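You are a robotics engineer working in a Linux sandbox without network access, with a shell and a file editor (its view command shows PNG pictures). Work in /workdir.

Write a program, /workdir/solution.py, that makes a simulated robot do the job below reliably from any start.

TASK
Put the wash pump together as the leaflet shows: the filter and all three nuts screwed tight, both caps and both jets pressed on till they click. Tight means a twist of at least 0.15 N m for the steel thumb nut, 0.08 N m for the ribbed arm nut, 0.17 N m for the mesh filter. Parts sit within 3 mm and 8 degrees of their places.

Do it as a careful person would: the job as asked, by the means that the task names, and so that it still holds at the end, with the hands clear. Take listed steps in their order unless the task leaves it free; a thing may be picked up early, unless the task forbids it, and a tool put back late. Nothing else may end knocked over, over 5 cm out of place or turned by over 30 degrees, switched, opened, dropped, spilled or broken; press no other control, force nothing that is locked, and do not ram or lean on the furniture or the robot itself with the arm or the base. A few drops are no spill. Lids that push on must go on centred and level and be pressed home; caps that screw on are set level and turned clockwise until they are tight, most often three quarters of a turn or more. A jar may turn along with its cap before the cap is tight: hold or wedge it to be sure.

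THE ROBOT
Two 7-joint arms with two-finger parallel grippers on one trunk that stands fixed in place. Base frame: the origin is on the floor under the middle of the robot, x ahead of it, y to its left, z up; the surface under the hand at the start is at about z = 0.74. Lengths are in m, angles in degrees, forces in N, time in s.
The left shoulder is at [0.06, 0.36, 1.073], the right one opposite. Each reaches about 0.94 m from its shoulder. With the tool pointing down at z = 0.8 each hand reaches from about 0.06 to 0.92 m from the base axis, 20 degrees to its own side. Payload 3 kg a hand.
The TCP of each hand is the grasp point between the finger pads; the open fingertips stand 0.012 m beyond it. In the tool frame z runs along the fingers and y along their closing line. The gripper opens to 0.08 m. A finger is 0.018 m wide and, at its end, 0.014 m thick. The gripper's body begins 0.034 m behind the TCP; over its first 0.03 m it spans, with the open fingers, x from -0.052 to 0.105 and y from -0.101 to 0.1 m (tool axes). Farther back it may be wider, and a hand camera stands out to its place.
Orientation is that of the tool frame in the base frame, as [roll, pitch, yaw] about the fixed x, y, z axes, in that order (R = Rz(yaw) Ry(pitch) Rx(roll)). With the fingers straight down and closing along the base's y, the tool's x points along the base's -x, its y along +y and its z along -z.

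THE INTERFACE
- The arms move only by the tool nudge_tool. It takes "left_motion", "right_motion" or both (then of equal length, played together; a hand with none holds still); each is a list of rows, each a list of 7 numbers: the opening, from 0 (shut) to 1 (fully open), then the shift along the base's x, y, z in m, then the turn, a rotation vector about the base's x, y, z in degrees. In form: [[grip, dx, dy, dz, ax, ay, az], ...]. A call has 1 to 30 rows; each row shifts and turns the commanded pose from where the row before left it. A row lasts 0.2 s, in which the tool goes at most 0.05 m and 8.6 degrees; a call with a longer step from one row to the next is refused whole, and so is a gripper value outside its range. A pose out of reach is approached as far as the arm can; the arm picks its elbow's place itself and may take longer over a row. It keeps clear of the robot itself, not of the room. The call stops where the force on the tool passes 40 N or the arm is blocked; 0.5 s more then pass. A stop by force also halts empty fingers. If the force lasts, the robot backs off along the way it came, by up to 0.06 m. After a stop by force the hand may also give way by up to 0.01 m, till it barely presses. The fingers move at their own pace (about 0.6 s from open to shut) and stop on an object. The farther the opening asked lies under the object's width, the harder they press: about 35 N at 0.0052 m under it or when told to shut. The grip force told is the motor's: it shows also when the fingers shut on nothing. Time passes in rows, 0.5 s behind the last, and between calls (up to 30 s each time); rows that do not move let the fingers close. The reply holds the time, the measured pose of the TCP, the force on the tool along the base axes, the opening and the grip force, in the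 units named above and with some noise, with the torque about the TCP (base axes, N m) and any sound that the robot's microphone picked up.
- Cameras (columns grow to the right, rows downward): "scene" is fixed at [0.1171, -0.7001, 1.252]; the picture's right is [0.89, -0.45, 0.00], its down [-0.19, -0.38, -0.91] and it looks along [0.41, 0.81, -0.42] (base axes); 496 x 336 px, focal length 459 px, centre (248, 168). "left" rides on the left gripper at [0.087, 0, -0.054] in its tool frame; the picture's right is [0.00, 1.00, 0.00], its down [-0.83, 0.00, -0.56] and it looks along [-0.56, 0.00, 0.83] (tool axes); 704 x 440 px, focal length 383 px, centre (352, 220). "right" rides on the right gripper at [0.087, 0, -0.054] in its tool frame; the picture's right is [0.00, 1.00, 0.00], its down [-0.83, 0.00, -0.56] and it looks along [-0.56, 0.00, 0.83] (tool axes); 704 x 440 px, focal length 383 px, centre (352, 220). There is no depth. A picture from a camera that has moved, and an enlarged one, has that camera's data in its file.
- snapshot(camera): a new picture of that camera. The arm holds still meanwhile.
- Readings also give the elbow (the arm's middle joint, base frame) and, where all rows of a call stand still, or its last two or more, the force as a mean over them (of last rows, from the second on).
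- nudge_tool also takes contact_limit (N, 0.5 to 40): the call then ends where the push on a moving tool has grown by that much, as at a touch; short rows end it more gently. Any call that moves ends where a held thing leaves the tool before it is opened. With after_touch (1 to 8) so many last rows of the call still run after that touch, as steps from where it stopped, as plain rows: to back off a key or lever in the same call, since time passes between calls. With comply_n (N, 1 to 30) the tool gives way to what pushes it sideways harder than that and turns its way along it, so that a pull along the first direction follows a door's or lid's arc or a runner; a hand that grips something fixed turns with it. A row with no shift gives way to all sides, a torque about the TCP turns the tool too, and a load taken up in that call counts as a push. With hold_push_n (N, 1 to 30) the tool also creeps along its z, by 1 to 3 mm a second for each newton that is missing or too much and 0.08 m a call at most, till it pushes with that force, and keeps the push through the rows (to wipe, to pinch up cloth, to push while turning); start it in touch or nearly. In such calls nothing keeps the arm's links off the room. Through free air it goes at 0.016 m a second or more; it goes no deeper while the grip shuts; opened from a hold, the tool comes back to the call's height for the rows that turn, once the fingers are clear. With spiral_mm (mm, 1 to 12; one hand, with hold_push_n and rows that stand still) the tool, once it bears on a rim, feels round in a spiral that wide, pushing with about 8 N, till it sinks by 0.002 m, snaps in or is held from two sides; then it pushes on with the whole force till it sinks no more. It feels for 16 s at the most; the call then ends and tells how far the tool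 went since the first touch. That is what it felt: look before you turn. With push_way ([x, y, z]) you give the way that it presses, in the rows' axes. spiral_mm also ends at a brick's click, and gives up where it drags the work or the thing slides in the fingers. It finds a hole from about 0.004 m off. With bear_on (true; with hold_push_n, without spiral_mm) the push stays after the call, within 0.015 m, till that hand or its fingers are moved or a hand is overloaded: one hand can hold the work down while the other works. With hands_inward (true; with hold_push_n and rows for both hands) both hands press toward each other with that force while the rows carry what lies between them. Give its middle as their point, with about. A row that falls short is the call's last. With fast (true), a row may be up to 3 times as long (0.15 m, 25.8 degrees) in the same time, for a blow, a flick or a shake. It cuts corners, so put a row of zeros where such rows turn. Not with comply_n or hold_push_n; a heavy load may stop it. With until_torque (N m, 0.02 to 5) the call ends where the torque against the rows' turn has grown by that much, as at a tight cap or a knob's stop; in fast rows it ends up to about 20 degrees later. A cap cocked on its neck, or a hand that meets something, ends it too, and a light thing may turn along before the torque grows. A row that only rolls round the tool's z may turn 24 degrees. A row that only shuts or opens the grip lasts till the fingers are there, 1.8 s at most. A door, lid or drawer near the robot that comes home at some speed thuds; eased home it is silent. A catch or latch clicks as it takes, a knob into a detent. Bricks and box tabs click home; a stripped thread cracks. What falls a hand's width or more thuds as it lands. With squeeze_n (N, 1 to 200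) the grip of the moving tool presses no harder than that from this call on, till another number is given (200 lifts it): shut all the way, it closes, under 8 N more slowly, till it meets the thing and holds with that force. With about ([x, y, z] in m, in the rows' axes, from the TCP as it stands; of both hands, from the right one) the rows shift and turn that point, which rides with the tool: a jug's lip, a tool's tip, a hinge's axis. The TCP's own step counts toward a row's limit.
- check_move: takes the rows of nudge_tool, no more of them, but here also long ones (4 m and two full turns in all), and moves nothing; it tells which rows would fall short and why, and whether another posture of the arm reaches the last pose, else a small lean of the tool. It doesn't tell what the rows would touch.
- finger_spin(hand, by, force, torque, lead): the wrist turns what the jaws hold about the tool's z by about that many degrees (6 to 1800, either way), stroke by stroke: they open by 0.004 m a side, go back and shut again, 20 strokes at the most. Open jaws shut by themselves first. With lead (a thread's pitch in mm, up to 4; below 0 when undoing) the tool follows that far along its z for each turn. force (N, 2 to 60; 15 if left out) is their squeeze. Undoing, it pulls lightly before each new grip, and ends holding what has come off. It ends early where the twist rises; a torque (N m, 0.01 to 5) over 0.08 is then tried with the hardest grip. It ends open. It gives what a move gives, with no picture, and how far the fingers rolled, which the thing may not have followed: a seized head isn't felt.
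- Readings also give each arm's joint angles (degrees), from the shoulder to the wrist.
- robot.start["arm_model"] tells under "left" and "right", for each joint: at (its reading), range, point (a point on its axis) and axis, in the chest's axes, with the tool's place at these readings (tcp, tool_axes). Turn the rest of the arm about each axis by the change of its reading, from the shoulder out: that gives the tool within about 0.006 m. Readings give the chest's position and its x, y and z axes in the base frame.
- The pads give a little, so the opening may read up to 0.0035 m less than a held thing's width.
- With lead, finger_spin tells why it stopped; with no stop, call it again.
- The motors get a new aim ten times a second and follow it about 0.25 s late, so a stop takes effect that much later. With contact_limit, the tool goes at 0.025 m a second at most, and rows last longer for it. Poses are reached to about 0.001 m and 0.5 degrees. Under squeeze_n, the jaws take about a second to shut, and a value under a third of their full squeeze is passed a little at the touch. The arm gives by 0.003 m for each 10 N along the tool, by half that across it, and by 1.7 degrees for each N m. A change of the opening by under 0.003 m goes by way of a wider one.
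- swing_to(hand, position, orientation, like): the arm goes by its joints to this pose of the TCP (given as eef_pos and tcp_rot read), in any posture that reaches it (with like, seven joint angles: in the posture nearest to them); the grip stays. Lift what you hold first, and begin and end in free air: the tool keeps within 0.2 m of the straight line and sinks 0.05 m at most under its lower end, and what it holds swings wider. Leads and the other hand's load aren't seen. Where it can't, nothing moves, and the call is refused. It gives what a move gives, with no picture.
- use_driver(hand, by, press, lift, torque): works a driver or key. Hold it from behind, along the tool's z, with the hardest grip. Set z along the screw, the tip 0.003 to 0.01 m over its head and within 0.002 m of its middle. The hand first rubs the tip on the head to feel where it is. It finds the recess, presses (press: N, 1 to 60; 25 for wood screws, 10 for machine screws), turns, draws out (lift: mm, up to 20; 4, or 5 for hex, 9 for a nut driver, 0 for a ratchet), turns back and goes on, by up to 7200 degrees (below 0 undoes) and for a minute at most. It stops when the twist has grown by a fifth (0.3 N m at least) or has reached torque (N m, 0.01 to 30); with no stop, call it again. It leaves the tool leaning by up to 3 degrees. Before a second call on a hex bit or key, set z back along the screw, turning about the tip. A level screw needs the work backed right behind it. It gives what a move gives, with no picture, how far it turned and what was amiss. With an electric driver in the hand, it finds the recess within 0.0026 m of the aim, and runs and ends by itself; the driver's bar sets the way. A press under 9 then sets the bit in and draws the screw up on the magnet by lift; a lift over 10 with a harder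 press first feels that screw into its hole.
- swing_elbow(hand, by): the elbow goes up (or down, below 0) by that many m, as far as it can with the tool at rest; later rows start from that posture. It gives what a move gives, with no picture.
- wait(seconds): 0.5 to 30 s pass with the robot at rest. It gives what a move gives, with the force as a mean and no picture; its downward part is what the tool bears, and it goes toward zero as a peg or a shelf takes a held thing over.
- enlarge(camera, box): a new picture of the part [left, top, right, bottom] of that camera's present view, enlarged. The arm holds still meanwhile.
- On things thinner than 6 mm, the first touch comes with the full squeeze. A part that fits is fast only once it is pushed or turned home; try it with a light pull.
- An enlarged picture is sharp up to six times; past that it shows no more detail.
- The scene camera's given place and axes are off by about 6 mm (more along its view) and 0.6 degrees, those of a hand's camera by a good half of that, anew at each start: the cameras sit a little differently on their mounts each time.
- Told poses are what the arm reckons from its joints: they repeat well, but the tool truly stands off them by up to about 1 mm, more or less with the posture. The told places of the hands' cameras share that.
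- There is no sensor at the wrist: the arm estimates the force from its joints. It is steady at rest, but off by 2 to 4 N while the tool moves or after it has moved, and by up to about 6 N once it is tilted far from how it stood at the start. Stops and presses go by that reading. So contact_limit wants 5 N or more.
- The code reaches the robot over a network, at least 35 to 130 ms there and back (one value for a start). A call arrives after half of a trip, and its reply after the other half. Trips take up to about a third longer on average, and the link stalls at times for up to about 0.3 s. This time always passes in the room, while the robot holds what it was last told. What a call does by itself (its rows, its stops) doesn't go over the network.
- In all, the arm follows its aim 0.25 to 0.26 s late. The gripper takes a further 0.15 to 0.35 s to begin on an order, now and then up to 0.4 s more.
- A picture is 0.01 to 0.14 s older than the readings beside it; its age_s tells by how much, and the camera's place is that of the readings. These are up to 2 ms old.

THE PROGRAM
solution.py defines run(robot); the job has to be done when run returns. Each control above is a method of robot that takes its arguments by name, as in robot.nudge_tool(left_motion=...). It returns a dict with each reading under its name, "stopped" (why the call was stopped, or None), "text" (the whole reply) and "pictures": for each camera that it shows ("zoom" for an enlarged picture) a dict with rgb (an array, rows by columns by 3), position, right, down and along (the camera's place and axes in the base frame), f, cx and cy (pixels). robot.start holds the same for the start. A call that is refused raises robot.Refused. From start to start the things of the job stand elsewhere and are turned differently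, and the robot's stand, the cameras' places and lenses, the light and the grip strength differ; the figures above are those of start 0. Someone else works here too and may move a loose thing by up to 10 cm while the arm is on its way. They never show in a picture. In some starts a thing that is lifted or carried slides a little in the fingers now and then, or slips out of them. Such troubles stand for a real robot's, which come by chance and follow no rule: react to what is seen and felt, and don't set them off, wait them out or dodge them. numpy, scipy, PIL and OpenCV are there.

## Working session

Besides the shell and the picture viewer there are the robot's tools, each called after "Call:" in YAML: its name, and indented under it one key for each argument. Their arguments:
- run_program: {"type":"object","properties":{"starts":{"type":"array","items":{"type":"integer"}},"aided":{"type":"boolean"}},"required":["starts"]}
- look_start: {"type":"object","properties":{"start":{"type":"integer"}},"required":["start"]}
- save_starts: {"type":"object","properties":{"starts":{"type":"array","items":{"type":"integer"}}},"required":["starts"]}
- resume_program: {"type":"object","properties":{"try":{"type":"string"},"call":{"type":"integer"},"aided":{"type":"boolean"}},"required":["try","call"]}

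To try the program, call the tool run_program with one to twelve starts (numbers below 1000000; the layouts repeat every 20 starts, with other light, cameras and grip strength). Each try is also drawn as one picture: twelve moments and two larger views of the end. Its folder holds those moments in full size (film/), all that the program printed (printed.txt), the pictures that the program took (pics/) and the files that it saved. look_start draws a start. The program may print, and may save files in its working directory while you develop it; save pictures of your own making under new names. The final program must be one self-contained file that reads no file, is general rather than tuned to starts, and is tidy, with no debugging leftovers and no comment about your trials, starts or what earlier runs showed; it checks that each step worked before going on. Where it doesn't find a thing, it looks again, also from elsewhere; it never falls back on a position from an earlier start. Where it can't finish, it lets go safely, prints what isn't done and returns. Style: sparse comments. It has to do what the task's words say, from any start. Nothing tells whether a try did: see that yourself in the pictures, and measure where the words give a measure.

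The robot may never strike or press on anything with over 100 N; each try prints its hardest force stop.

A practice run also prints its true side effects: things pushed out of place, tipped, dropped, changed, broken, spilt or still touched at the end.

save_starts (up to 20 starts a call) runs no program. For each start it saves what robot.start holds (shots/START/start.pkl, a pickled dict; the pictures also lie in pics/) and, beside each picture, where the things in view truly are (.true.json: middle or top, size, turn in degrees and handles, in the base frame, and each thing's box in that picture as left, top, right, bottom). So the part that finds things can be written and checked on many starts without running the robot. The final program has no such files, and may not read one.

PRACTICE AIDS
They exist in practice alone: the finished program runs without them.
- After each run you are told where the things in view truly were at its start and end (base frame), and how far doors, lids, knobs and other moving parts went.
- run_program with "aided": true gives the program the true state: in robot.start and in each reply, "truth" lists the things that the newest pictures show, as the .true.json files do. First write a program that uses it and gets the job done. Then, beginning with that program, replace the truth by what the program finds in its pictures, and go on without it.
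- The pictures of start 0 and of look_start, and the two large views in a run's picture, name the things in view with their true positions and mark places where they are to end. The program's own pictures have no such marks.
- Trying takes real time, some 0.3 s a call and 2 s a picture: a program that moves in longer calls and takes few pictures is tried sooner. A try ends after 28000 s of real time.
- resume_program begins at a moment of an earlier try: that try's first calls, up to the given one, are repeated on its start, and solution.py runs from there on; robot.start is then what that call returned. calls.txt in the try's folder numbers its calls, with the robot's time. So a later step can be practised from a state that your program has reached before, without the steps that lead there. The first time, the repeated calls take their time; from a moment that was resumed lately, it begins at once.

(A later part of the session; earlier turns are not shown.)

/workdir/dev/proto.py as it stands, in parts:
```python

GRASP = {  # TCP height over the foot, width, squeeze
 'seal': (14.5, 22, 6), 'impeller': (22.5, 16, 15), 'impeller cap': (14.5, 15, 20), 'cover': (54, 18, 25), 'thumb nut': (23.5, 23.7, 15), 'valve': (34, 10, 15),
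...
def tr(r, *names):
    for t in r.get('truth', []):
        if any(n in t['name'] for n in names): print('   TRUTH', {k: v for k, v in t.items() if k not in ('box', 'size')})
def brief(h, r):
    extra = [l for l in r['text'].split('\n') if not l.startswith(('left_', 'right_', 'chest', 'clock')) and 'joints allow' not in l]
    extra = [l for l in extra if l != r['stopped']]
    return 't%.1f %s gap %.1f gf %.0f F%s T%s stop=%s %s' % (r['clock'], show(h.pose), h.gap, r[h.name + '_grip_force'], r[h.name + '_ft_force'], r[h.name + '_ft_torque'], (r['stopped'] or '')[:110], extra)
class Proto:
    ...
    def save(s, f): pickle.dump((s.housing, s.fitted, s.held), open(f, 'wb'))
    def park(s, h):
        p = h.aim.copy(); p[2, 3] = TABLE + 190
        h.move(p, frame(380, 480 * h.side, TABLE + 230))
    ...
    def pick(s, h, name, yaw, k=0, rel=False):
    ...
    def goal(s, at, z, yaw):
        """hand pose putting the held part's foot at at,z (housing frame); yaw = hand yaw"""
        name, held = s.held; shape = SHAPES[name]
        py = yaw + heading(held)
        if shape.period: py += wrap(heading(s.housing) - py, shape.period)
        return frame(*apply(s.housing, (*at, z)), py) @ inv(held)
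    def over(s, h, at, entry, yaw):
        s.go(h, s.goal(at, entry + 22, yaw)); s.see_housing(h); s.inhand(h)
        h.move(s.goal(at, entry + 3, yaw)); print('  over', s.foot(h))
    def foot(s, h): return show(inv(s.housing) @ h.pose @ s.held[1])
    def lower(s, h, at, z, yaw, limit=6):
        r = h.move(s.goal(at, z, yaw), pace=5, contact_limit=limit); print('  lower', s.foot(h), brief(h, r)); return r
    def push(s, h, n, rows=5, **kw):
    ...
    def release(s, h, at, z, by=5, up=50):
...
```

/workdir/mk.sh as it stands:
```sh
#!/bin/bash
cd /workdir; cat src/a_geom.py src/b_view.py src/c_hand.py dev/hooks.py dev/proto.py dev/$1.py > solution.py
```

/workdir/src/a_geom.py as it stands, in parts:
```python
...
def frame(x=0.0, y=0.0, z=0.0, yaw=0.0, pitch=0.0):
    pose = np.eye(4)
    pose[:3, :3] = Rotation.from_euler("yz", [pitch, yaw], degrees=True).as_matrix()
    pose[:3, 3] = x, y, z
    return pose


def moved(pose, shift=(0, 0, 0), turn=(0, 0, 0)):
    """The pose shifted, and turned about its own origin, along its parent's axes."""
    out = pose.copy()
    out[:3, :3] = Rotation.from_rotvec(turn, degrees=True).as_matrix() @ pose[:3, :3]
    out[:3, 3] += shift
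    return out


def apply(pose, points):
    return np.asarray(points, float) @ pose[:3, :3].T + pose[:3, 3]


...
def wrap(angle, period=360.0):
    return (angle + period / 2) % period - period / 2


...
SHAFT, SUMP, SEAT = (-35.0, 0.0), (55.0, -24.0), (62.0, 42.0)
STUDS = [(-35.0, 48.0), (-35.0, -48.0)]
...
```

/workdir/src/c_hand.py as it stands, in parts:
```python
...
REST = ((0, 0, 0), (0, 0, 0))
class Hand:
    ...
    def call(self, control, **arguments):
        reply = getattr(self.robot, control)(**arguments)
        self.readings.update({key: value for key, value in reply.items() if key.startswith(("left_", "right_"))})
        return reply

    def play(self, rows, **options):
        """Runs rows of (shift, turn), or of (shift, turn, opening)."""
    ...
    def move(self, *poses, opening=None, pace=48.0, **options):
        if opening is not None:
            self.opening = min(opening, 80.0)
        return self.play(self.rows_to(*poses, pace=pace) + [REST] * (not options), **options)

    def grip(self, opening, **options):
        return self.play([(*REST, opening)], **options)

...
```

```bash
cd /workdir; grep -v TRUTH runs/014_start0/printed.txt | head -8 | cut -c1-260; tail -20 runs/014_start0/calls.txt
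```

```text
30 t202.0 (669.70 -217.00 763.10 | 0.19 -0.12 29.8) gap 37.1 gf 0 F[1.2, 1.4, -1.2] T[-0.05, 0.18, 0.07] stop= ['fingers rolled: 30.0', 'strokes: 1']
80 t211.6 (671.60 -217.20 763.00 | -0.38 0.14 -20.3) gap 35.9 gf 0 F[1.9, 0.8, -2.2] T[-0.14, 0.23, 0.01] stop= ['fingers rolled: 80.0', 'strokes: 2']
100 t222.7 (669.70 -216.30 762.60 | 0.14 0.01 -39.7) gap 37.4 gf 0 F[0.4, 1.4, -1.4] T[-0.18, -0.04, 0.11] stop= ['fingers rolled: 100.0', 'strokes: 2']
200 t244.5 (671.10 -217.40 763.20 | 0.04 -0.36 39.9) gap 35.9 gf 0 F[1.5, 2.7, -0.8] T[-0.39, 0.12, 0.0] stop= ['fingers rolled: 200.0', 'strokes: 3']
400 t276.9 (671.70 -217.50 762.80 | -0.39 0.50 19.6) gap 37.3 gf 0 F[1.2, 1.2, -0.9] T[-0.2, 0.12, 0.0] stop= ['fingers rolled: 400.0', 'strokes: 4']
400 t308.8 (670.20 -217.40 762.30 | 0.07 -0.19 19.9) gap 35.9 gf 0 F[0.9, 1.7, -1.8] T[-0.16, 0.02, -0.03] stop= ['fingers rolled: 400.0', 'strokes: 4']
clock: 308.8
left_eef_pos: [0.3802, 0.4799, 0.9699]
155 191.4 s nudge_tool
156 195.0 s nudge_tool
157 196.2 s nudge_tool
158 202.0 s finger_spin
159 202.1 s snapshot
160 203.7 s nudge_tool
161 211.6 s finger_spin
162 211.7 s snapshot
163 214.5 s nudge_tool
164 222.7 s finger_spin
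165 222.8 s snapshot
166 226.2 s nudge_tool
167 244.5 s finger_spin
168 244.7 s snapshot
169 246.1 s nudge_tool
170 276.9 s finger_spin
171 277.1 s snapshot
172 278.9 s nudge_tool
173 308.8 s finger_spin
174 310.6 s nudge_tool
```

```bash
cd /workdir
cat > dev/x8.py <<'EOF'

def run(robot):
    s = Proto(robot, '/workdir/dev/st2.pkl'); L, R = s.H['left'], s.H['right']
    R.opening = 29
    g = frame(*apply(s.housing, (*STUDS[0], 58)), 4 + 36)
    R.move(g)
    turn = [((0, 0, 0), (0, 0, -24))] * 3; back = [((0, 0, 0), (0, 0, 24))] * 3
    for k in range(20):
        r = R.play([(*REST, 0)] + turn + [REST, (*REST, 29)] + back + [REST], until_torque=0.12, squeeze_n=15); print(k, brief(R, r))
        tr(R.call('snapshot', camera='right'), 'thumb', 'housing')
        if r['stopped']: break
    print(r['text'])
    s.save('/workdir/dev/st3.pkl')
EOF
./mk.sh x8
```

```text
(no output)
```

Call:
resume_program:
  try: "013_start0"
  call: 155
  aided: true

```text
start 0: the program ran to its end; ended at 227 s after 19 calls; force stops 0; side effects: washpump nut1 is still touched; picture: runs/015_start0/film.png
truly, at the start (base frame, m): pump housing middle [0.512, 0.054, 0.764], turned -87.0 degrees; shaft seal middle [0.574, 0.256, 0.744], turned 44.0 degrees; pump impeller middle [0.638, 0.229, 0.75], turned -102.0 degrees; pump cover middle [0.446, 0.29, 0.778], turned -16.0 degrees; thrust ring middle [0.64, 0.317, 0.745], turned 58.0 degrees; spare spray arm middle [0.34, 0.072, 0.749], turned -59.0 degrees; drain valve middle [0.549, 0.182, 0.757], turned 37.0 degrees; coarse strainer middle [0.4, -0.098, 0.759], turned 111.0 degrees; impeller cap middle [0.528, 0.229, 0.745], turned -134.0 degrees; steel thumb nut middle [0.671, -0.217, 0.749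], turned -160.0 degrees; steel thumb nut middle [0.624, -0.064, 0.749], turned -11.0 degrees; ribbed arm nut middle [0.402, -0.179, 0.748], turned 88.0 degrees; spray jet middle [0.341, -0.16, 0.746], turned 159.0 degrees; spray jet middle [0.3, -0.062, 0.746], turned -144.0 degrees; valve cap middle [0.631, 0.095, 0.752], turned -177.0 degrees; mesh filter middle [0.491, -0.11, 0.763], turned -57.0 degrees
truly, at the end (base frame, m): pump housing middle [0.511, 0.055, 0.764], turned -86.0 degrees; pump cover middle [0.499, 0.089, 0.808], turned -86.0 degrees; thrust ring middle [0.64, 0.317, 0.745], turned 58.0 degrees; spare spray arm middle [0.34, 0.072, 0.749], turned -59.0 degrees; drain valve middle [0.549, 0.182, 0.757], turned 37.0 degrees; coarse strainer middle [0.4, -0.098, 0.759], turned 111.0 degrees; steel thumb nut middle [0.671, -0.217, 0.749], turned -160.0 degrees; steel thumb nut middle [0.546, 0.092, 0.786], turned -94.0 degrees; ribbed arm nut middle [0.402, -0.179, 0.748], turned 88.0 degrees; spray jet middle [0.341, -0.16, 0.746], turned 159.0 degrees; spray jet middle [0.3, -0.062, 0.746], turned -144.0 degrees; valve cap middle [0.631, 0.095, 0.752], turned -177.0 degrees; mesh filter middle [0.491, -0.11, 0.763], turned -57.0 degrees; knurled bonnet nut middle [0.425, 0.475, 0.747], turned -90.0 degrees; rubber seat middle [0.35, 0.475, 0.745], turned -90.0 degrees; red cartridge middle [0.42, 0.41, 0.763], turned -90.0 degrees
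w': 48.0, 'tilt': 0, 'foot_top_z': [0.777, 0.795]}
6 t221.1 (547.00 91.90 798.60 | 0.01 0.14 39.5) gap 30.6 gf 0 F[1.3, 1.3, -0.9] T[-0.01, 0.19, 0.04] stop= []
   TRUTH {'name': 'pump housing', 'centre': [0.511, 0.054, 0.764], 'yaw': -86.0, 'tilt': 0, 'foot_top_z': [0.74, 0.788]}
   TRUTH {'name': 'steel thumb nut', 'centre': [0.671, -0.217, 0.749], 'yaw': -160.0, 'tilt': 0, 'foot_top_z': [0.74, 0.758]}
   TRUTH {'name': 'steel thumb nut', 'centre': [0.546, 0.092, 0.786], 'yaw': -21.0, 'tilt': 0, 'foot_top_z': [0.777, 0.795]}
7 t225.4 (547.20 91.70 798.30 | -0.01 -0.14 39.6) gap 28.5 gf 0 F[0.0, 2.2, -1.5] T[-0.25, -0.01, 0.02] stop= []
   TRUTH {'name': 'pump housing', 'centre': [0.511, 0.054, 0.764], 'yaw': -86.0, 'tilt': 0, 'foot_top_z': [0.74, 0.788]}
   TRUTH {'name': 'steel thumb nut', 'centre': [0.671, -0.217, 0.749], 'yaw': -160.0, 'tilt': 0, 'foot_top_z': [0.74, 0.758]}
   TRUTH {'name': 'steel thumb nut', 'centre': [0.546, 0.092, 0.786], 'yaw': -93.0, 'tilt': 0, 'foot_top_z': [0.777, 0.795]}
8 t227.0 (545.90 91.40 798.10 | -0.01 -0.14 39.5) gap 22.9 gf 14 F[-1.2, 1.2, -1.7] T[-0.09, -0.16, 0.04] stop=stopped in row 2 (right hand): the torque grew by the amount asked; the commanded pose is now the measured one []
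   TRUTH {'name': 'pump housing', 'centre': [0.511, 0.055, 0.764], 'yaw': -86.0, 'tilt': 0, 'foot_top_z': [0.74, 0.788]}
   TRUTH {'name': 'steel thumb nut', 'centre': [0.671, -0.217, 0.749], 'yaw': -160.0, 'tilt': 0, 'foot_top_z': [0.74, 0.758]}
   TRUTH {'name': 'steel thumb nut', 'centre': [0.546, 0.092, 0.786], 'yaw': -94.0, 'tilt': 0, 'foot_top_z': [0.777, 0.795]}
clock: 227.0
left_eef_pos: [0.3804, 0.4801, 0.9699]
left_tcp_rot: [179.9, -0.2, -179.9]
left_ft_force: [-0.9, 0.3, -1.2]
left_ft_torque: [0.01, -0.28, -0.04]
left_finger_gap: 0.0
left_grip_force: 1.1
left_joint angles: [-18.1, -27.9, -2.6, 163.0, -2.0, 45.0, -19.0]
left_elbow: [-0.012, 0.34, 1.3911]
right_eef_pos: [0.5459, 0.0914, 0.7981]
right_tcp_rot: [-179.9, 0.1, -140.5]
right_ft_force: [-1.2, 1.2, -1.7]
right_ft_torque: [-0.09, -0.16, 0.04]
right_finger_gap: 0.0229
right_grip_force: 13.6
right_joint angles: [32.6, 42.4, 11.1, 99.6, -12.2, 39.1, 10.9]
right_elbow: [0.281, -0.1989, 1.2522]
right joints allow a turn about the tool's z of: [140.0, -240.0]
chest position: [0.0, 0.0001, 1.0729]
chest axes: [[1.0, 0.0, 0.0], [0.0, 1.0, -0.0001], [0.0, 0.0001, 1.0]]
stopped in row 2 (right hand): the torque grew by the amount asked; the commanded pose is now the measured one
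```

```bash
cd /workdir; cat runs/015_start0/printed.txt | cut -c1-330 | grep -v "0.671"
```

```text
0 t196.6 (547.00 91.80 798.80 | -0.10 -0.35 39.6) gap 28.9 gf 0 F[-1.1, 0.4, -1.0] T[-0.06, -0.06, -0.03] stop= []
   TRUTH {'name': 'pump housing', 'centre': [0.511, 0.054, 0.764], 'yaw': -86.0, 'tilt': 0, 'foot_top_z': [0.74, 0.788]}
   TRUTH {'name': 'steel thumb nut', 'centre': [0.546, 0.092, 0.787], 'yaw': 43.0, 'tilt': 0, 'foot_top_z': [0.778, 0.796]}
1 t200.4 (546.10 92.40 797.90 | 0.01 0.14 39.9) gap 28.5 gf 0 F[1.1, 1.3, -0.3] T[-0.13, 0.05, 0.07] stop= []
   TRUTH {'name': 'pump housing', 'centre': [0.511, 0.054, 0.764], 'yaw': -86.0, 'tilt': 0, 'foot_top_z': [0.74, 0.788]}
   TRUTH {'name': 'steel thumb nut', 'centre': [0.546, 0.092, 0.787], 'yaw': -29.0, 'tilt': 0, 'foot_top_z': [0.778, 0.796]}
2 t203.9 (546.50 91.90 798.60 | -0.09 -0.20 39.8) gap 29.3 gf 0 F[1.7, 0.4, -1.8] T[-0.02, 0.23, -0.03] stop= []
   TRUTH {'name': 'pump housing', 'centre': [0.511, 0.054, 0.764], 'yaw': -86.0, 'tilt': 0, 'foot_top_z': [0.74, 0.788]}
   TRUTH {'name': 'steel thumb nut', 'centre': [0.546, 0.092, 0.787], 'yaw': -102.0, 'tilt': 0, 'foot_top_z': [0.778, 0.796]}
3 t208.3 (546.70 92.10 798.50 | 0.08 0.06 39.7) gap 28.9 gf 0 F[0.4, 1.3, -1.4] T[-0.14, 0.05, -0.04] stop= []
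   TRUTH {'name': 'pump housing', 'centre': [0.511, 0.054, 0.764], 'yaw': -86.0, 'tilt': 0, 'foot_top_z': [0.74, 0.788]}
   TRUTH {'name': 'steel thumb nut', 'centre': [0.546, 0.092, 0.787], 'yaw': -167.0, 'tilt': 0, 'foot_top_z': [0.778, 0.796]}
4 t211.9 (546.40 92.40 798.50 | 0.08 0.06 39.8) gap 29.4 gf 0 F[0.1, 2.5, 0.0] T[-0.19, 0.09, -0.02] stop= []
   TRUTH {'name': 'pump housing', 'centre': [0.511, 0.054, 0.764], 'yaw': -86.0, 'tilt': 0, 'foot_top_z': [0.74, 0.788]}
   TRUTH {'name': 'steel thumb nut', 'centre': [0.546, 0.092, 0.786], 'yaw': 120.0, 'tilt': 0, 'foot_top_z': [0.777, 0.795]}
5 t216.4 (546.10 91.90 798.50 | 0.08 0.06 39.4) gap 33.0 gf 0 F[0.7, 0.6, -1.6] T[-0.1, 0.02, -0.11] stop= []
   TRUTH {'name': 'pump housing', 'centre': [0.511, 0.054, 0.764], 'yaw': -86.0, 'tilt': 0, 'foot_top_z': [0.74, 0.788]}
   TRUTH {'name': 'steel thumb nut', 'centre': [0.546, 0.092, 0.786], 'yaw': 48.0, 'tilt': 0, 'foot_top_z': [0.777, 0.795]}
6 t221.1 (547.00 91.90 798.60 | 0.01 0.14 39.5) gap 30.6 gf 0 F[1.3, 1.3, -0.9] T[-0.01, 0.19, 0.04] stop= []
   TRUTH {'name': 'pump housing', 'centre': [0.511, 0.054, 0.764], 'yaw': -86.0, 'tilt': 0, 'foot_top_z': [0.74, 0.788]}
   TRUTH {'name': 'steel thumb nut', 'centre': [0.546, 0.092, 0.786], 'yaw': -21.0, 'tilt': 0, 'foot_top_z': [0.777, 0.795]}
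7 t225.4 (547.20 91.70 798.30 | -0.01 -0.14 39.6) gap 28.5 gf 0 F[0.0, 2.2, -1.5] T[-0.25, -0.01, 0.02] stop= []
   TRUTH {'name': 'pump housing', 'centre': [0.511, 0.054, 0.764], 'yaw': -86.0, 'tilt': 0, 'foot_top_z': [0.74, 0.788]}
   TRUTH {'name': 'steel thumb nut', 'centre': [0.546, 0.092, 0.786], 'yaw': -93.0, 'tilt': 0, 'foot_top_z': [0.777, 0.795]}
8 t227.0 (545.90 91.40 798.10 | -0.01 -0.14 39.5) gap 22.9 gf 14 F[-1.2, 1.2, -1.7] T[-0.09, -0.16, 0.04] stop=stopped in row 2 (right hand): the torque grew by the amount asked; the commanded pose is now the measured one []
   TRUTH {'name': 'pump housing', 'centre': [0.511, 0.055, 0.764], 'yaw': -86.0, 'tilt': 0, 'foot_top_z': [0.74, 0.788]}
   TRUTH {'name': 'steel thumb nut', 'centre': [0.546, 0.092, 0.786], 'yaw': -94.0, 'tilt': 0, 'foot_top_z': [0.777, 0.795]}
clock: 227.0
left_eef_pos: [0.3804, 0.4801, 0.9699]
left_tcp_rot: [179.9, -0.2, -179.9]
left_ft_force: [-0.9, 0.3, -1.2]
left_ft_torque: [0.01, -0.28, -0.04]
left_finger_gap: 0.0
left_grip_force: 1.1
left_joint angles: [-18.1, -27.9, -2.6, 163.0, -2.0, 45.0, -19.0]
left_elbow: [-0.012, 0.34, 1.3911]
right_eef_pos: [0.5459, 0.0914, 0.7981]
right_tcp_rot: [-179.9, 0.1, -140.5]
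right_ft_force: [-1.2, 1.2, -1.7]
right_ft_torque: [-0.09, -0.16, 0.04]
right_finger_gap: 0.0229
right_grip_force: 13.6
right_joint angles: [32.6, 42.4, 11.1, 99.6, -12.2, 39.1, 10.9]
right_elbow: [0.281, -0.1989, 1.2522]
right joints allow a turn about the tool's z of: [140.0, -240.0]
chest position: [0.0, 0.0001, 1.0729]
chest axes: [[1.0, 0.0, 0.0], [0.0, 1.0, -0.0001], [0.0, 0.0001, 1.0]]
stopped in row 2 (right hand): the torque grew by the amount asked; the commanded pose is now the measured one
```

```bash
cd /workdir; tail -1 runs/015_start0/calls.txt; cat > dev/x9.py <<'EOF'

def nut(R):
    r = R.call('snapshot', camera='right')
    return [(t['yaw'], t['foot_top_z'][0]) for t in r['truth'] if ('thumb' in t['name'] and t['centre'][2] > .77) or 'housing' in t['name']]
def tz(R, n=6):
    v = [R.call('wait', seconds=0.5)['right_ft_torque'][2] for _ in range(n)]
    return '%.3f+-%.3f' % (np.mean(v), np.std(v))
def run(robot):
    s = Proto(robot, '/workdir/dev/st2.pkl'); L, R = s.H['left'], s.H['right']
    R.grip(29)
    g = frame(*apply(s.housing, (*STUDS[0], 57.5)), 4 + 36)
    R.move(g)
    turn = [((0, 0, 0), (0, 0, -24))] * 3; back = [((0, 0, 0), (0, 0, 24))] * 3
    last = None
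    for k in range(16):
        r = R.play([(*REST, 0)] + turn + [REST], squeeze_n=8); t = tz(R, 2); n = nut(R); print(k, brief(R, r), t, n)
        R.play([(*REST, 29)] + back + [REST])
        if last is not None and abs(wrap(n[1][0] - last + 72)) > 30: break
        last = n[1][0]
    for sq in (8, 12, 16, 22, 200):
        R.move(g); t0 = tz(R, 4); R.grip(0, squeeze_n=sq); print('squeeze', sq, t0, tz(R, 4))
        for k in range(4):
            r = R.play([((0, 0, 0), (0, 0, -8))] * 2 + [REST]); print('  ', brief(R, r), tz(R, 4), nut(R))
        R.grip(29); print('  open', tz(R, 4), nut(R))
EOF
./mk.sh x9
```

```text
174 227.1 s snapshot
```

Call:
resume_program:
  try: "015_start0"
  call: 174
  aided: true

```text
start 0: the program ran to its end; ended at 542 s after 277 calls; force stops 0; side effects: none; picture: runs/016_start0/film.png
truly, at the start (base frame, m): pump housing middle [0.512, 0.054, 0.764], turned -87.0 degrees; shaft seal middle [0.574, 0.256, 0.744], turned 44.0 degrees; pump impeller middle [0.638, 0.229, 0.75], turned -102.0 degrees; pump cover middle [0.446, 0.29, 0.778], turned -16.0 degrees; thrust ring middle [0.64, 0.317, 0.745], turned 58.0 degrees; spare spray arm middle [0.34, 0.072, 0.749], turned -59.0 degrees; drain valve middle [0.549, 0.182, 0.757], turned 37.0 degrees; coarse strainer middle [0.4, -0.098, 0.759], turned 111.0 degrees; impeller cap middle [0.528, 0.229, 0.745], turned -134.0 degrees; steel thumb nut middle [0.671, -0.217, 0.749], turned -160.0 degrees; steel thumb nut middle [0.624, -0.064, 0.749], turned -11.0 degrees; ribbed arm nut middle [0.402, -0.179, 0.748], turned 88.0 degrees; spray jet middle [0.341, -0.16, 0.746], turned 159.0 degrees; spray jet middle [0.3, -0.062, 0.746], turned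 -144.0 degrees; valve cap middle [0.631, 0.095, 0.752], turned -177.0 degrees; mesh filter middle [0.491, -0.11, 0.763], turned -57.0 degrees
truly, at the end (base frame, m): pump housing middle [0.511, 0.054, 0.764], turned -86.0 degrees; pump cover middle [0.499, 0.089, 0.808], turned -86.0 degrees; thrust ring middle [0.64, 0.317, 0.745], turned 58.0 degrees; spare spray arm middle [0.34, 0.072, 0.749], turned -59.0 degrees; drain valve middle [0.549, 0.182, 0.757], turned 37.0 degrees; coarse strainer middle [0.4, -0.098, 0.759], turned 111.0 degrees; steel thumb nut middle [0.671, -0.217, 0.749], turned -160.0 degrees; steel thumb nut middle [0.547, 0.092, 0.783], turned -48.0 degrees; ribbed arm nut middle [0.402, -0.179, 0.748], turned 88.0 degrees; spray jet middle [0.341, -0.16, 0.746], turned 159.0 degrees; spray jet middle [0.3, -0.062, 0.746], turned -144.0 degrees; valve cap middle [0.631, 0.095, 0.752], turned -177.0 degrees; mesh filter middle [0.491, -0.11, 0.763], turned -57.0 degrees; knurled bonnet nut middle [0.425, 0.475, 0.747], turned -90.0 degrees; rubber seat middle [0.35, 0.475, 0.745], turned -90.0 degrees; red cartridge middle [0.42, 0.41, 0.763], turned -90.0 degrees
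 0.11 0.09 -7.9) gap 23.1 gf 10 F[2.4, 0.5, -2.0] T[0.08, 0.17, -0.1] stop= [] -0.037+-0.008 [(-86.0, 0.74), (-27.0, 0.774)]
   t405.4 (546.30 92.40 798.20 | 0.17 0.14 -23.8) gap 23.4 gf 11 F[-0.5, 1.9, -1.3] T[-0.14, 0.18, -0.01] stop= [] -0.010+-0.014 [(-86.0, 0.74), (-29.0, 0.774)]
  open -0.062+-0.008 [(-86.0, 0.74), (-29.0, 0.774)]
squeeze 16 -0.045+-0.015 -0.003+-0.008
   t430.1 (546.60 91.90 798.40 | -0.00 -0.00 23.9) gap 23.3 gf 14 F[0.5, 1.0, -1.7] T[-0.06, 0.08, -0.04] stop= [] -0.070+-0.019 [(-86.0, 0.74), (-29.0, 0.774)]
   t435.9 (546.30 92.00 798.30 | 0.09 0.11 7.9) gap 23.1 gf 14 F[0.5, 2.1, -1.3] T[-0.17, 0.04, 0.07] stop= [] -0.005+-0.032 [(-86.0, 0.74), (-31.0, 0.774)]
   t441.7 (546.70 92.10 798.40 | -0.01 -0.10 -8.1) gap 23.3 gf 14 F[-0.2, 2.3, -1.5] T[-0.11, 0.01, -0.03] stop= [] -0.065+-0.011 [(-86.0, 0.74), (-31.0, 0.774)]
   t447.5 (546.70 92.30 798.40 | 0.09 -0.04 -23.9) gap 23.1 gf 13 F[1.3, 3.5, -0.4] T[-0.25, 0.11, -0.03] stop= [] -0.053+-0.018 [(-86.0, 0.74), (-32.0, 0.774)]
  open -0.090+-0.032 [(-86.0, 0.74), (-32.0, 0.774)]
squeeze 22 -0.035+-0.018 0.025+-0.005
   t471.9 (547.10 91.80 798.00 | 0.04 -0.09 24.1) gap 23.3 gf 22 F[0.5, 1.6, -0.8] T[0.0, 0.02, 0.06] stop= [] -0.043+-0.030 [(-86.0, 0.74), (-37.0, 0.774)]
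   t477.8 (547.00 91.90 798.00 | 0.11 -0.09 7.9) gap 22.7 gf 20 F[0.2, 2.2, -1.3] T[-0.13, -0.06, 0.0] stop= [] -0.040+-0.041 [(-86.0, 0.74)]
   t483.6 (547.20 92.00 798.00 | 0.09 -0.11 -8.0) gap 23.3 gf 22 F[1.3, -0.4, -1.2] T[0.15, 0.2, 0.1] stop= [] -0.015+-0.043 [(-86.0, 0.74), (-38.0, 0.774)]
   t489.4 (547.30 91.90 798.10 | 0.09 -0.04 -23.9) gap 22.7 gf 20 F[-0.3, 0.7, -1.1] T[-0.06, 0.02, 0.18] stop= [] 0.005+-0.030 [(-86.0, 0.74), (-38.0, 0.774)]
  open 0.015+-0.011 [(-86.0, 0.74), (-38.0, 0.774)]
squeeze 200 -0.043+-0.028 -0.062+-0.045
   t514.1 (546.90 91.70 798.40 | 0.13 -0.05 24.5) gap 22.6 gf 35 F[0.9, 3.0, -1.5] T[0.01, 0.07, 0.21] stop= [] 0.030+-0.066 [(-86.0, 0.74), (-47.0, 0.774)]
   t519.9 (547.00 91.90 798.40 | -0.14 0.28 8.1) gap 23.0 gf 35 F[1.4, 0.0, -1.2] T[0.2, 0.14, -0.02] stop= [] -0.012+-0.071 [(-86.0, 0.74), (-47.0, 0.774)]
   t525.6 (546.70 92.00 798.40 | -0.20 0.03 -7.5) gap 22.7 gf 35 F[2.3, 3.3, -0.6] T[-0.32, 0.11, 0.26] stop= [] 0.065+-0.056 [(-86.0, 0.74), (-48.0, 0.774)]
   t531.5 (547.00 92.00 798.40 | 0.04 0.09 -23.8) gap 22.9 gf 34 F[1.8, 2.1, 0.0] T[-0.17, 0.17, 0.12] stop= [] 0.005+-0.038 [(-86.0, 0.74), (-48.0, 0.774)]
  open -0.065+-0.022 [(-86.0, 0.74), (-48.0, 0.774)]
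```

```bash
cd /workdir; cat runs/016_start0/printed.txt | cut -c1-330
```

```text
0 t232.5 (546.80 92.00 798.00 | -0.05 -0.08 -32.4) gap 23.0 gf 10 F[-1.3, 2.2, -2.2] T[0.01, 0.15, 0.04] stop= [] 0.070+-0.040 [(-86.0, 0.74), (-167.0, 0.777)]
1 t238.9 (547.10 91.90 798.10 | 0.05 0.09 -31.7) gap 23.5 gf 9 F[-0.2, 2.9, -1.7] T[-0.13, 0.2, 0.03] stop= [] 0.045+-0.005 [(-86.0, 0.74), (123.0, 0.776)]
2 t245.5 (547.10 91.80 798.50 | 0.05 0.08 -31.9) gap 23.4 gf 9 F[1.3, 0.8, -1.3] T[-0.11, 0.21, -0.07] stop= [] -0.050+-0.020 [(-86.0, 0.74), (51.0, 0.776)]
3 t252.1 (547.10 91.70 798.60 | 0.28 0.07 -31.7) gap 23.0 gf 8 F[1.5, 1.1, -2.0] T[-0.13, 0.12, 0.01] stop= [] 0.035+-0.005 [(-86.0, 0.74), (-17.0, 0.776)]
4 t258.6 (546.80 92.00 798.10 | 0.11 0.17 -31.7) gap 23.5 gf 9 F[-0.2, 0.6, -1.8] T[-0.07, 0.03, 0.01] stop= [] -0.055+-0.015 [(-86.0, 0.74), (-87.0, 0.776)]
5 t265.3 (547.10 91.80 798.40 | 0.28 0.07 -31.7) gap 23.4 gf 10 F[0.6, 0.6, -1.6] T[0.01, 0.03, 0.01] stop= [] -0.035+-0.025 [(-86.0, 0.74), (-159.0, 0.776)]
6 t273.1 (547.10 91.70 797.80 | 0.28 0.07 -31.7) gap 23.0 gf 8 F[1.2, 1.9, -1.8] T[-0.09, 0.09, -0.07] stop= [] -0.065+-0.005 [(-86.0, 0.74), (133.0, 0.775)]
7 t280.4 (547.10 92.00 798.30 | 0.12 -0.19 -32.0) gap 23.7 gf 10 F[1.2, 0.4, -0.6] T[0.01, 0.15, -0.03] stop= [] -0.105+-0.005 [(-86.0, 0.74), (61.0, 0.775)]
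8 t287.0 (547.20 91.70 798.60 | 0.22 -0.02 -32.1) gap 23.3 gf 10 F[1.2, 0.5, -0.3] T[0.12, 0.0, -0.02] stop= [] -0.065+-0.035 [(-86.0, 0.74), (-11.0, 0.775)]
9 t293.6 (547.30 91.60 798.30 | 0.08 -0.05 -32.0) gap 23.0 gf 8 F[1.2, 1.2, -0.9] T[-0.22, 0.17, 0.01] stop= [] 0.055+-0.005 [(-86.0, 0.74), (-77.0, 0.775)]
10 t300.2 (547.20 91.70 798.40 | 0.14 0.03 -31.8) gap 23.7 gf 10 F[1.3, 1.7, -1.5] T[-0.22, 0.15, 0.03] stop= [] -0.010+-0.000 [(-86.0, 0.74), (-148.0, 0.775)]
11 t306.6 (547.70 91.70 798.60 | -0.12 0.19 -31.9) gap 23.3 gf 10 F[0.2, -0.3, -2.3] T[-0.08, 0.11, -0.09] stop= [] -0.020+-0.020 [(-86.0, 0.74), (139.0, 0.774)]
12 t313.5 (547.60 91.70 798.50 | 0.08 -0.05 -32.0) gap 23.0 gf 8 F[0.9, 1.2, -1.0] T[-0.17, 0.06, -0.06] stop= [] -0.080+-0.000 [(-86.0, 0.74), (73.0, 0.774)]
13 t320.0 (547.80 91.60 798.70 | 0.17 -0.11 -32.3) gap 23.7 gf 9 F[3.6, -0.1, -1.2] T[-0.01, 0.05, -0.13] stop= [] -0.160+-0.010 [(-86.0, 0.74), (1.0, 0.774)]
14 t327.1 (547.10 91.70 798.80 | -0.02 -0.22 -32.0) gap 23.5 gf 6 F[2.7, -0.3, -0.5] T[-0.02, 0.22, -0.12] stop= [] -0.005+-0.035 [(-86.0, 0.74), (-26.0, 0.774)]
squeeze 8 0.005+-0.015 -0.085+-0.009
   t344.5 (547.30 91.90 798.00 | 0.04 -0.09 23.9) gap 23.4 gf 6 F[1.0, 1.5, -2.2] T[-0.1, 0.21, -0.03] stop= [] -0.018+-0.015 [(-86.0, 0.74), (-26.0, 0.774)]
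   t350.8 (547.10 91.80 798.00 | 0.10 0.01 8.0) gap 23.7 gf 9 F[2.6, 0.0, -2.2] T[-0.03, 0.2, -0.02] stop= [] -0.028+-0.011 [(-86.0, 0.74), (-26.0, 0.774)]
   t356.5 (547.30 91.80 798.00 | 0.10 -0.01 -8.0) gap 23.1 gf 7 F[2.4, 0.2, -1.6] T[-0.12, 0.04, -0.04] stop= [] -0.030+-0.024 [(-86.0, 0.74), (-26.0, 0.774)]
   t362.3 (546.50 92.20 797.90 | 0.13 0.05 -23.9) gap 23.7 gf 8 F[2.6, 1.5, -1.7] T[-0.08, 0.29, -0.01] stop= [] -0.073+-0.015 [(-86.0, 0.74), (-27.0, 0.774)]
  open -0.128+-0.013 [(-86.0, 0.74), (-27.0, 0.774)]
squeeze 12 -0.048+-0.040 -0.045+-0.009
   t387.5 (546.90 91.90 798.10 | 0.09 0.04 24.0) gap 23.3 gf 9 F[0.2, 0.9, -1.0] T[0.06, 0.12, 0.12] stop= [] 0.035+-0.021 [(-86.0, 0.74), (-27.0, 0.774)]
   t393.7 (546.70 91.90 798.10 | 0.08 0.11 8.2) gap 23.4 gf 11 F[0.0, -0.5, -0.5] T[0.13, 0.08, 0.06] stop= [] 0.058+-0.019 [(-86.0, 0.74), (-28.0, 0.774)]
   t399.5 (547.20 91.90 798.20 | 0.11 0.09 -7.9) gap 23.1 gf 10 F[2.4, 0.5, -2.0] T[0.08, 0.17, -0.1] stop= [] -0.037+-0.008 [(-86.0, 0.74), (-27.0, 0.774)]
   t405.4 (546.30 92.40 798.20 | 0.17 0.14 -23.8) gap 23.4 gf 11 F[-0.5, 1.9, -1.3] T[-0.14, 0.18, -0.01] stop= [] -0.010+-0.014 [(-86.0, 0.74), (-29.0, 0.774)]
  open -0.062+-0.008 [(-86.0, 0.74), (-29.0, 0.774)]
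squeeze 16 -0.045+-0.015 -0.003+-0.008
   t430.1 (546.60 91.90 798.40 | -0.00 -0.00 23.9) gap 23.3 gf 14 F[0.5, 1.0, -1.7] T[-0.06, 0.08, -0.04] stop= [] -0.070+-0.019 [(-86.0, 0.74), (-29.0, 0.774)]
   t435.9 (546.30 92.00 798.30 | 0.09 0.11 7.9) gap 23.1 gf 14 F[0.5, 2.1, -1.3] T[-0.17, 0.04, 0.07] stop= [] -0.005+-0.032 [(-86.0, 0.74), (-31.0, 0.774)]
   t441.7 (546.70 92.10 798.40 | -0.01 -0.10 -8.1) gap 23.3 gf 14 F[-0.2, 2.3, -1.5] T[-0.11, 0.01, -0.03] stop= [] -0.065+-0.011 [(-86.0, 0.74), (-31.0, 0.774)]
   t447.5 (546.70 92.30 798.40 | 0.09 -0.04 -23.9) gap 23.1 gf 13 F[1.3, 3.5, -0.4] T[-0.25, 0.11, -0.03] stop= [] -0.053+-0.018 [(-86.0, 0.74), (-32.0, 0.774)]
  open -0.090+-0.032 [(-86.0, 0.74), (-32.0, 0.774)]
squeeze 22 -0.035+-0.018 0.025+-0.005
   t471.9 (547.10 91.80 798.00 | 0.04 -0.09 24.1) gap 23.3 gf 22 F[0.5, 1.6, -0.8] T[0.0, 0.02, 0.06] stop= [] -0.043+-0.030 [(-86.0, 0.74), (-37.0, 0.774)]
   t477.8 (547.00 91.90 798.00 | 0.11 -0.09 7.9) gap 22.7 gf 20 F[0.2, 2.2, -1.3] T[-0.13, -0.06, 0.0] stop= [] -0.040+-0.041 [(-86.0, 0.74)]
   t483.6 (547.20 92.00 798.00 | 0.09 -0.11 -8.0) gap 23.3 gf 22 F[1.3, -0.4, -1.2] T[0.15, 0.2, 0.1] stop= [] -0.015+-0.043 [(-86.0, 0.74), (-38.0, 0.774)]
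   t489.4 (547.30 91.90 798.10 | 0.09 -0.04 -23.9) gap 22.7 gf 20 F[-0.3, 0.7, -1.1] T[-0.06, 0.02, 0.18] stop= [] 0.005+-0.030 [(-86.0, 0.74), (-38.0, 0.774)]
  open 0.015+-0.011 [(-86.0, 0.74), (-38.0, 0.774)]
squeeze 200 -0.043+-0.028 -0.062+-0.045
   t514.1 (546.90 91.70 798.40 | 0.13 -0.05 24.5) gap 22.6 gf 35 F[0.9, 3.0, -1.5] T[0.01, 0.07, 0.21] stop= [] 0.030+-0.066 [(-86.0, 0.74), (-47.0, 0.774)]
   t519.9 (547.00 91.90 798.40 | -0.14 0.28 8.1) gap 23.0 gf 35 F[1.4, 0.0, -1.2] T[0.2, 0.14, -0.02] stop= [] -0.012+-0.071 [(-86.0, 0.74), (-47.0, 0.774)]
   t525.6 (546.70 92.00 798.40 | -0.20 0.03 -7.5) gap 22.7 gf 35 F[2.3, 3.3, -0.6] T[-0.32, 0.11, 0.26] stop= [] 0.065+-0.056 [(-86.0, 0.74), (-48.0, 0.774)]
   t531.5 (547.00 92.00 798.40 | 0.04 0.09 -23.8) gap 22.9 gf 34 F[1.8, 2.1, 0.0] T[-0.17, 0.17, 0.12] stop= [] 0.005+-0.038 [(-86.0, 0.74), (-48.0, 0.774)]
  open -0.065+-0.022 [(-86.0, 0.74), (-48.0, 0.774)]
```

```bash
cd /workdir
tail -1 runs/016_start0/calls.txt
python3 - <<'EOF'
s=open('/workdir/dev/proto.py').read()
s=s.replace("""        r = h.move(s.goal(at, z, yaw), pace=5, contact_limit=limit)""","""        r = h.move(s.goal(at, z, yaw), pace=pace, contact_limit=limit)""").replace("def lower(s, h, at, z, yaw, limit=6):","def lower(s, h, at, z, yaw, limit=6, pace=2):")
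s=s.replace("return 't%.1f %s gap","return '[%d] ' % (time.time() - T0) + 't%.1f %s gap").replace("GRASP = {","T0 = time.time()\nGRASP = {")
open('/workdir/dev/proto.py','w').write(s)
EOF
cat > dev/x10.py <<'EOF'

def part(R, name):
    r = R.call('snapshot', camera=R.name)
    return [(t['yaw'], t['foot_top_z'][0], t['tilt']) for t in r['truth'] if name in t['name'] or 'housing' in t['name']]
def run(robot):
    s = Proto(robot, '/workdir/dev/st2.pkl'); L, R = s.H['left'], s.H['right']
    s.held = None; R.opening = 29
    R.move(moved(R.aim, (0, 0, 80))); s.park(R)
    s.pick(L, 'valve', -30); s.over(L, SEAT, 38, -60); s.lower(L, SEAT, 14, -60); print(part(L, 'drain')); s.release(L, SEAT, 20); print(part(L, 'drain'))
    s.pick(L, 'valve cap', -30); s.over(L, SEAT, 54, -60); s.lower(L, SEAT, 26, -60); print(part(L, 'valve cap'))
    for k in range(8):
        r = L.play([((0, 0, -1), (0, 0, 0)), REST, REST]); print(k, s.foot(L), brief(L, r))
        if 'snap' in r['text'] or r['left_ft_force'][2] > 25: break
    s.release(L, SEAT, 30); print(part(L, 'valve cap'))
    s.park(L)
    s.pick(R, 'filter', 60); s.over(R, SUMP, 30, 120); s.lower(R, SUMP, 8, 120); print(part(R, 'filter'))
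    s.save('/workdir/dev/st4.pkl')
EOF
./mk.sh x10
```

```text
451 541.9 s snapshot
```

Call:
resume_program:
  try: "016_start0"
  call: 451
  aided: true

```text
start 0: the program ran to its end; ended at 618 s after 61 calls; force stops 1, the hardest at 40 N; side effects: washpump filter is still touched; picture: runs/017_start0/film.png
truly, at the start (base frame, m): pump housing middle [0.512, 0.054, 0.764], turned -87.0 degrees; shaft seal middle [0.574, 0.256, 0.744], turned 44.0 degrees; pump impeller middle [0.638, 0.229, 0.75], turned -102.0 degrees; pump cover middle [0.446, 0.29, 0.778], turned -16.0 degrees; thrust ring middle [0.64, 0.317, 0.745], turned 58.0 degrees; spare spray arm middle [0.34, 0.072, 0.749], turned -59.0 degrees; drain valve middle [0.549, 0.182, 0.757], turned 37.0 degrees; coarse strainer middle [0.4, -0.098, 0.759], turned 111.0 degrees; impeller cap middle [0.528, 0.229, 0.745], turned -134.0 degrees; steel thumb nut middle [0.671, -0.217, 0.749], turned -160.0 degrees; steel thumb nut middle [0.624, -0.064, 0.749], turned -11.0 degrees; ribbed arm nut middle [0.402, -0.179, 0.748], turned 88.0 degrees; spray jet middle [0.341, -0.16, 0.746], turned 159.0 degrees; spray jet middle [0.3, -0.062, 0.746], turned -144.0 degrees; valve cap middle [0.631, 0.095, 0.752], turned -177.0 degrees; mesh filter middle [0.491, -0.11, 0.763], turned -57.0 degrees
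truly, at the end (base frame, m): pump housing middle [0.51, 0.057, 0.764], turned -86.0 degrees; pump cover middle [0.498, 0.092, 0.808], turned -86.0 degrees; spare spray arm middle [0.34, 0.072, 0.749], turned -59.0 degrees; drain valve middle [0.549, 0.182, 0.757], turned 37.0 degrees; coarse strainer middle [0.4, -0.098, 0.759], turned 111.0 degrees; steel thumb nut middle [0.671, -0.217, 0.749], turned -160.0 degrees; steel thumb nut middle [0.545, 0.095, 0.783], turned -47.0 degrees; ribbed arm nut middle [0.402, -0.179, 0.748], turned 88.0 degrees; spray jet middle [0.341, -0.16, 0.746], turned 159.0 degrees; spray jet middle [0.3, -0.062, 0.746], turned -144.0 degrees; valve cap middle [0.546, -0.002, 0.782], turned 154.0 degrees; mesh filter middle [0.48, 0.0, 0.776], turned 3.0 degrees; knurled bonnet nut middle [0.425, 0.475, 0.747], turned -90.0 degrees; rubber seat middle [0.35, 0.475, 0.745], turned -90.0 degrees; red cartridge middle [0.42, 0.41, 0.763], turned -90.0 degrees; blue button middle [0.355, 0.41, 0.747], turned -90.0 degrees
 1, the hardest at 40 N']
2 (62.38 42.32 30.04 | -0.40 1.11 -121.5) [789] t587.1 (546.10 -4.70 792.60 | -0.24 -0.60 -60.2) gap 30.3 gf 21 F[3.5, -2.3, 5.1] T[0.35, 0.21, -0.14] stop= ['stops so far: 1, the hardest at 40 N']
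3 (62.28 42.33 30.04 | -0.40 1.11 -121.5) [793] t588.3 (546.10 -4.60 792.60 | -0.24 -0.60 -60.2) gap 30.3 gf 21 F[3.1, -1.7, 6.0] T[0.41, 0.22, -0.14] stop= ['stops so far: 1, the hardest at 40 N']
4 (62.39 42.42 30.04 | -0.40 1.11 -121.5) [798] t589.5 (546.20 -4.70 792.60 | -0.24 -0.60 -60.2) gap 30.3 gf 21 F[2.1, -0.8, 8.3] T[0.39, 0.17, -0.13] stop= ['stops so far: 1, the hardest at 40 N']
5 (62.38 42.56 29.94 | -0.31 1.15 -121.4) [803] t590.7 (546.30 -4.70 792.50 | -0.18 -0.68 -60.1) gap 30.3 gf 21 F[0.9, -1.4, 10.7] T[0.48, 0.11, -0.12] stop= ['stops so far: 1, the hardest at 40 N']
6 (62.63 42.76 29.84 | -0.26 1.06 -121.4) [808] t592.0 (546.50 -4.90 792.40 | -0.27 -0.73 -60.1) gap 30.3 gf 21 F[0.2, -0.9, 13.0] T[0.41, 0.1, -0.09] stop= ['stops so far: 1, the hardest at 40 N']
7 (60.33 42.05 28.54 | -0.66 1.43 -121.2) [813] t593.2 (545.80 -2.80 791.10 | 0.06 -0.31 -60.0) gap 30.4 gf 21 F[-6.2, 11.5, 18.5] T[-0.02, -0.07, -0.04] stop= ['heard: snap', 'stops so far: 1, the hardest at 40 N']
  open [819] t595.2 (545.60 -1.80 791.10 | -0.02 -0.36 -59.9) gap 36.3 gf 0 F[-2.5, 0.5, 0.5] T[0.12, -0.53, 0.04] stop= ['stops so far: 1, the hardest at 40 N']
  left at (61.93 42.24 29.54 | -0.52 0.43 -121.2) 0.29
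[(-86.0, 0.74, 0), (154.0, 0.77, 0)]
filter on table (491.18 -109.95 739.94 | 0.02 -0.01 -57.0) 0.66
  down [836] t541.9 (491.30 -110.40 785.60 | 0.04 -0.14 59.9) gap 67.9 gf 0 F[2.8, -0.6, -1.3] T[0.18, 0.31, -0.03] stop= ['']
  shut [839] t608.2 (491.20 -110.50 785.50 | 0.04 -0.14 59.9) gap 51.3 gf 17 F[3.0, -0.7, -1.5] T[0.14, 0.32, 0.04] stop= ['stops so far: 1, the hardest at 40 N']
  in hand (0.39 0.00 -45.56 | 0.10 0.08 -116.9) -> (0.71 0.32 -44.99 | 0.05 -0.14 -116.9) 0.67 gap 51.3
  housing (500.36 56.64 739.75 | -0.53 -0.21 -86.3) 0.58
  in hand (0.71 0.32 -44.99 | 0.05 -0.14 -116.9) -> (0.68 0.33 -44.87 | 0.09 -0.21 -116.9) 0.63 gap 51.3
  over (55.98 -23.74 33.12 | -0.25 0.74 89.6)
  lower (54.88 -23.94 13.53 | -0.25 0.74 89.6) [860] t617.5 (480.50 0.00 798.60 | 0.05 -0.09 120.2) gap 51.3 gf 20 F[1.4, 0.0, -2.0] T[-0.03, 0.11, 0.02] stop=stopped in row 13 (right hand): the force on the tool changed by as much as was asked; the commanded pose now  ['stops so far: 1, the hardest at 40 N']
[(-86.0, 0.74, 0), (3.0, 0.753, 0)]
```

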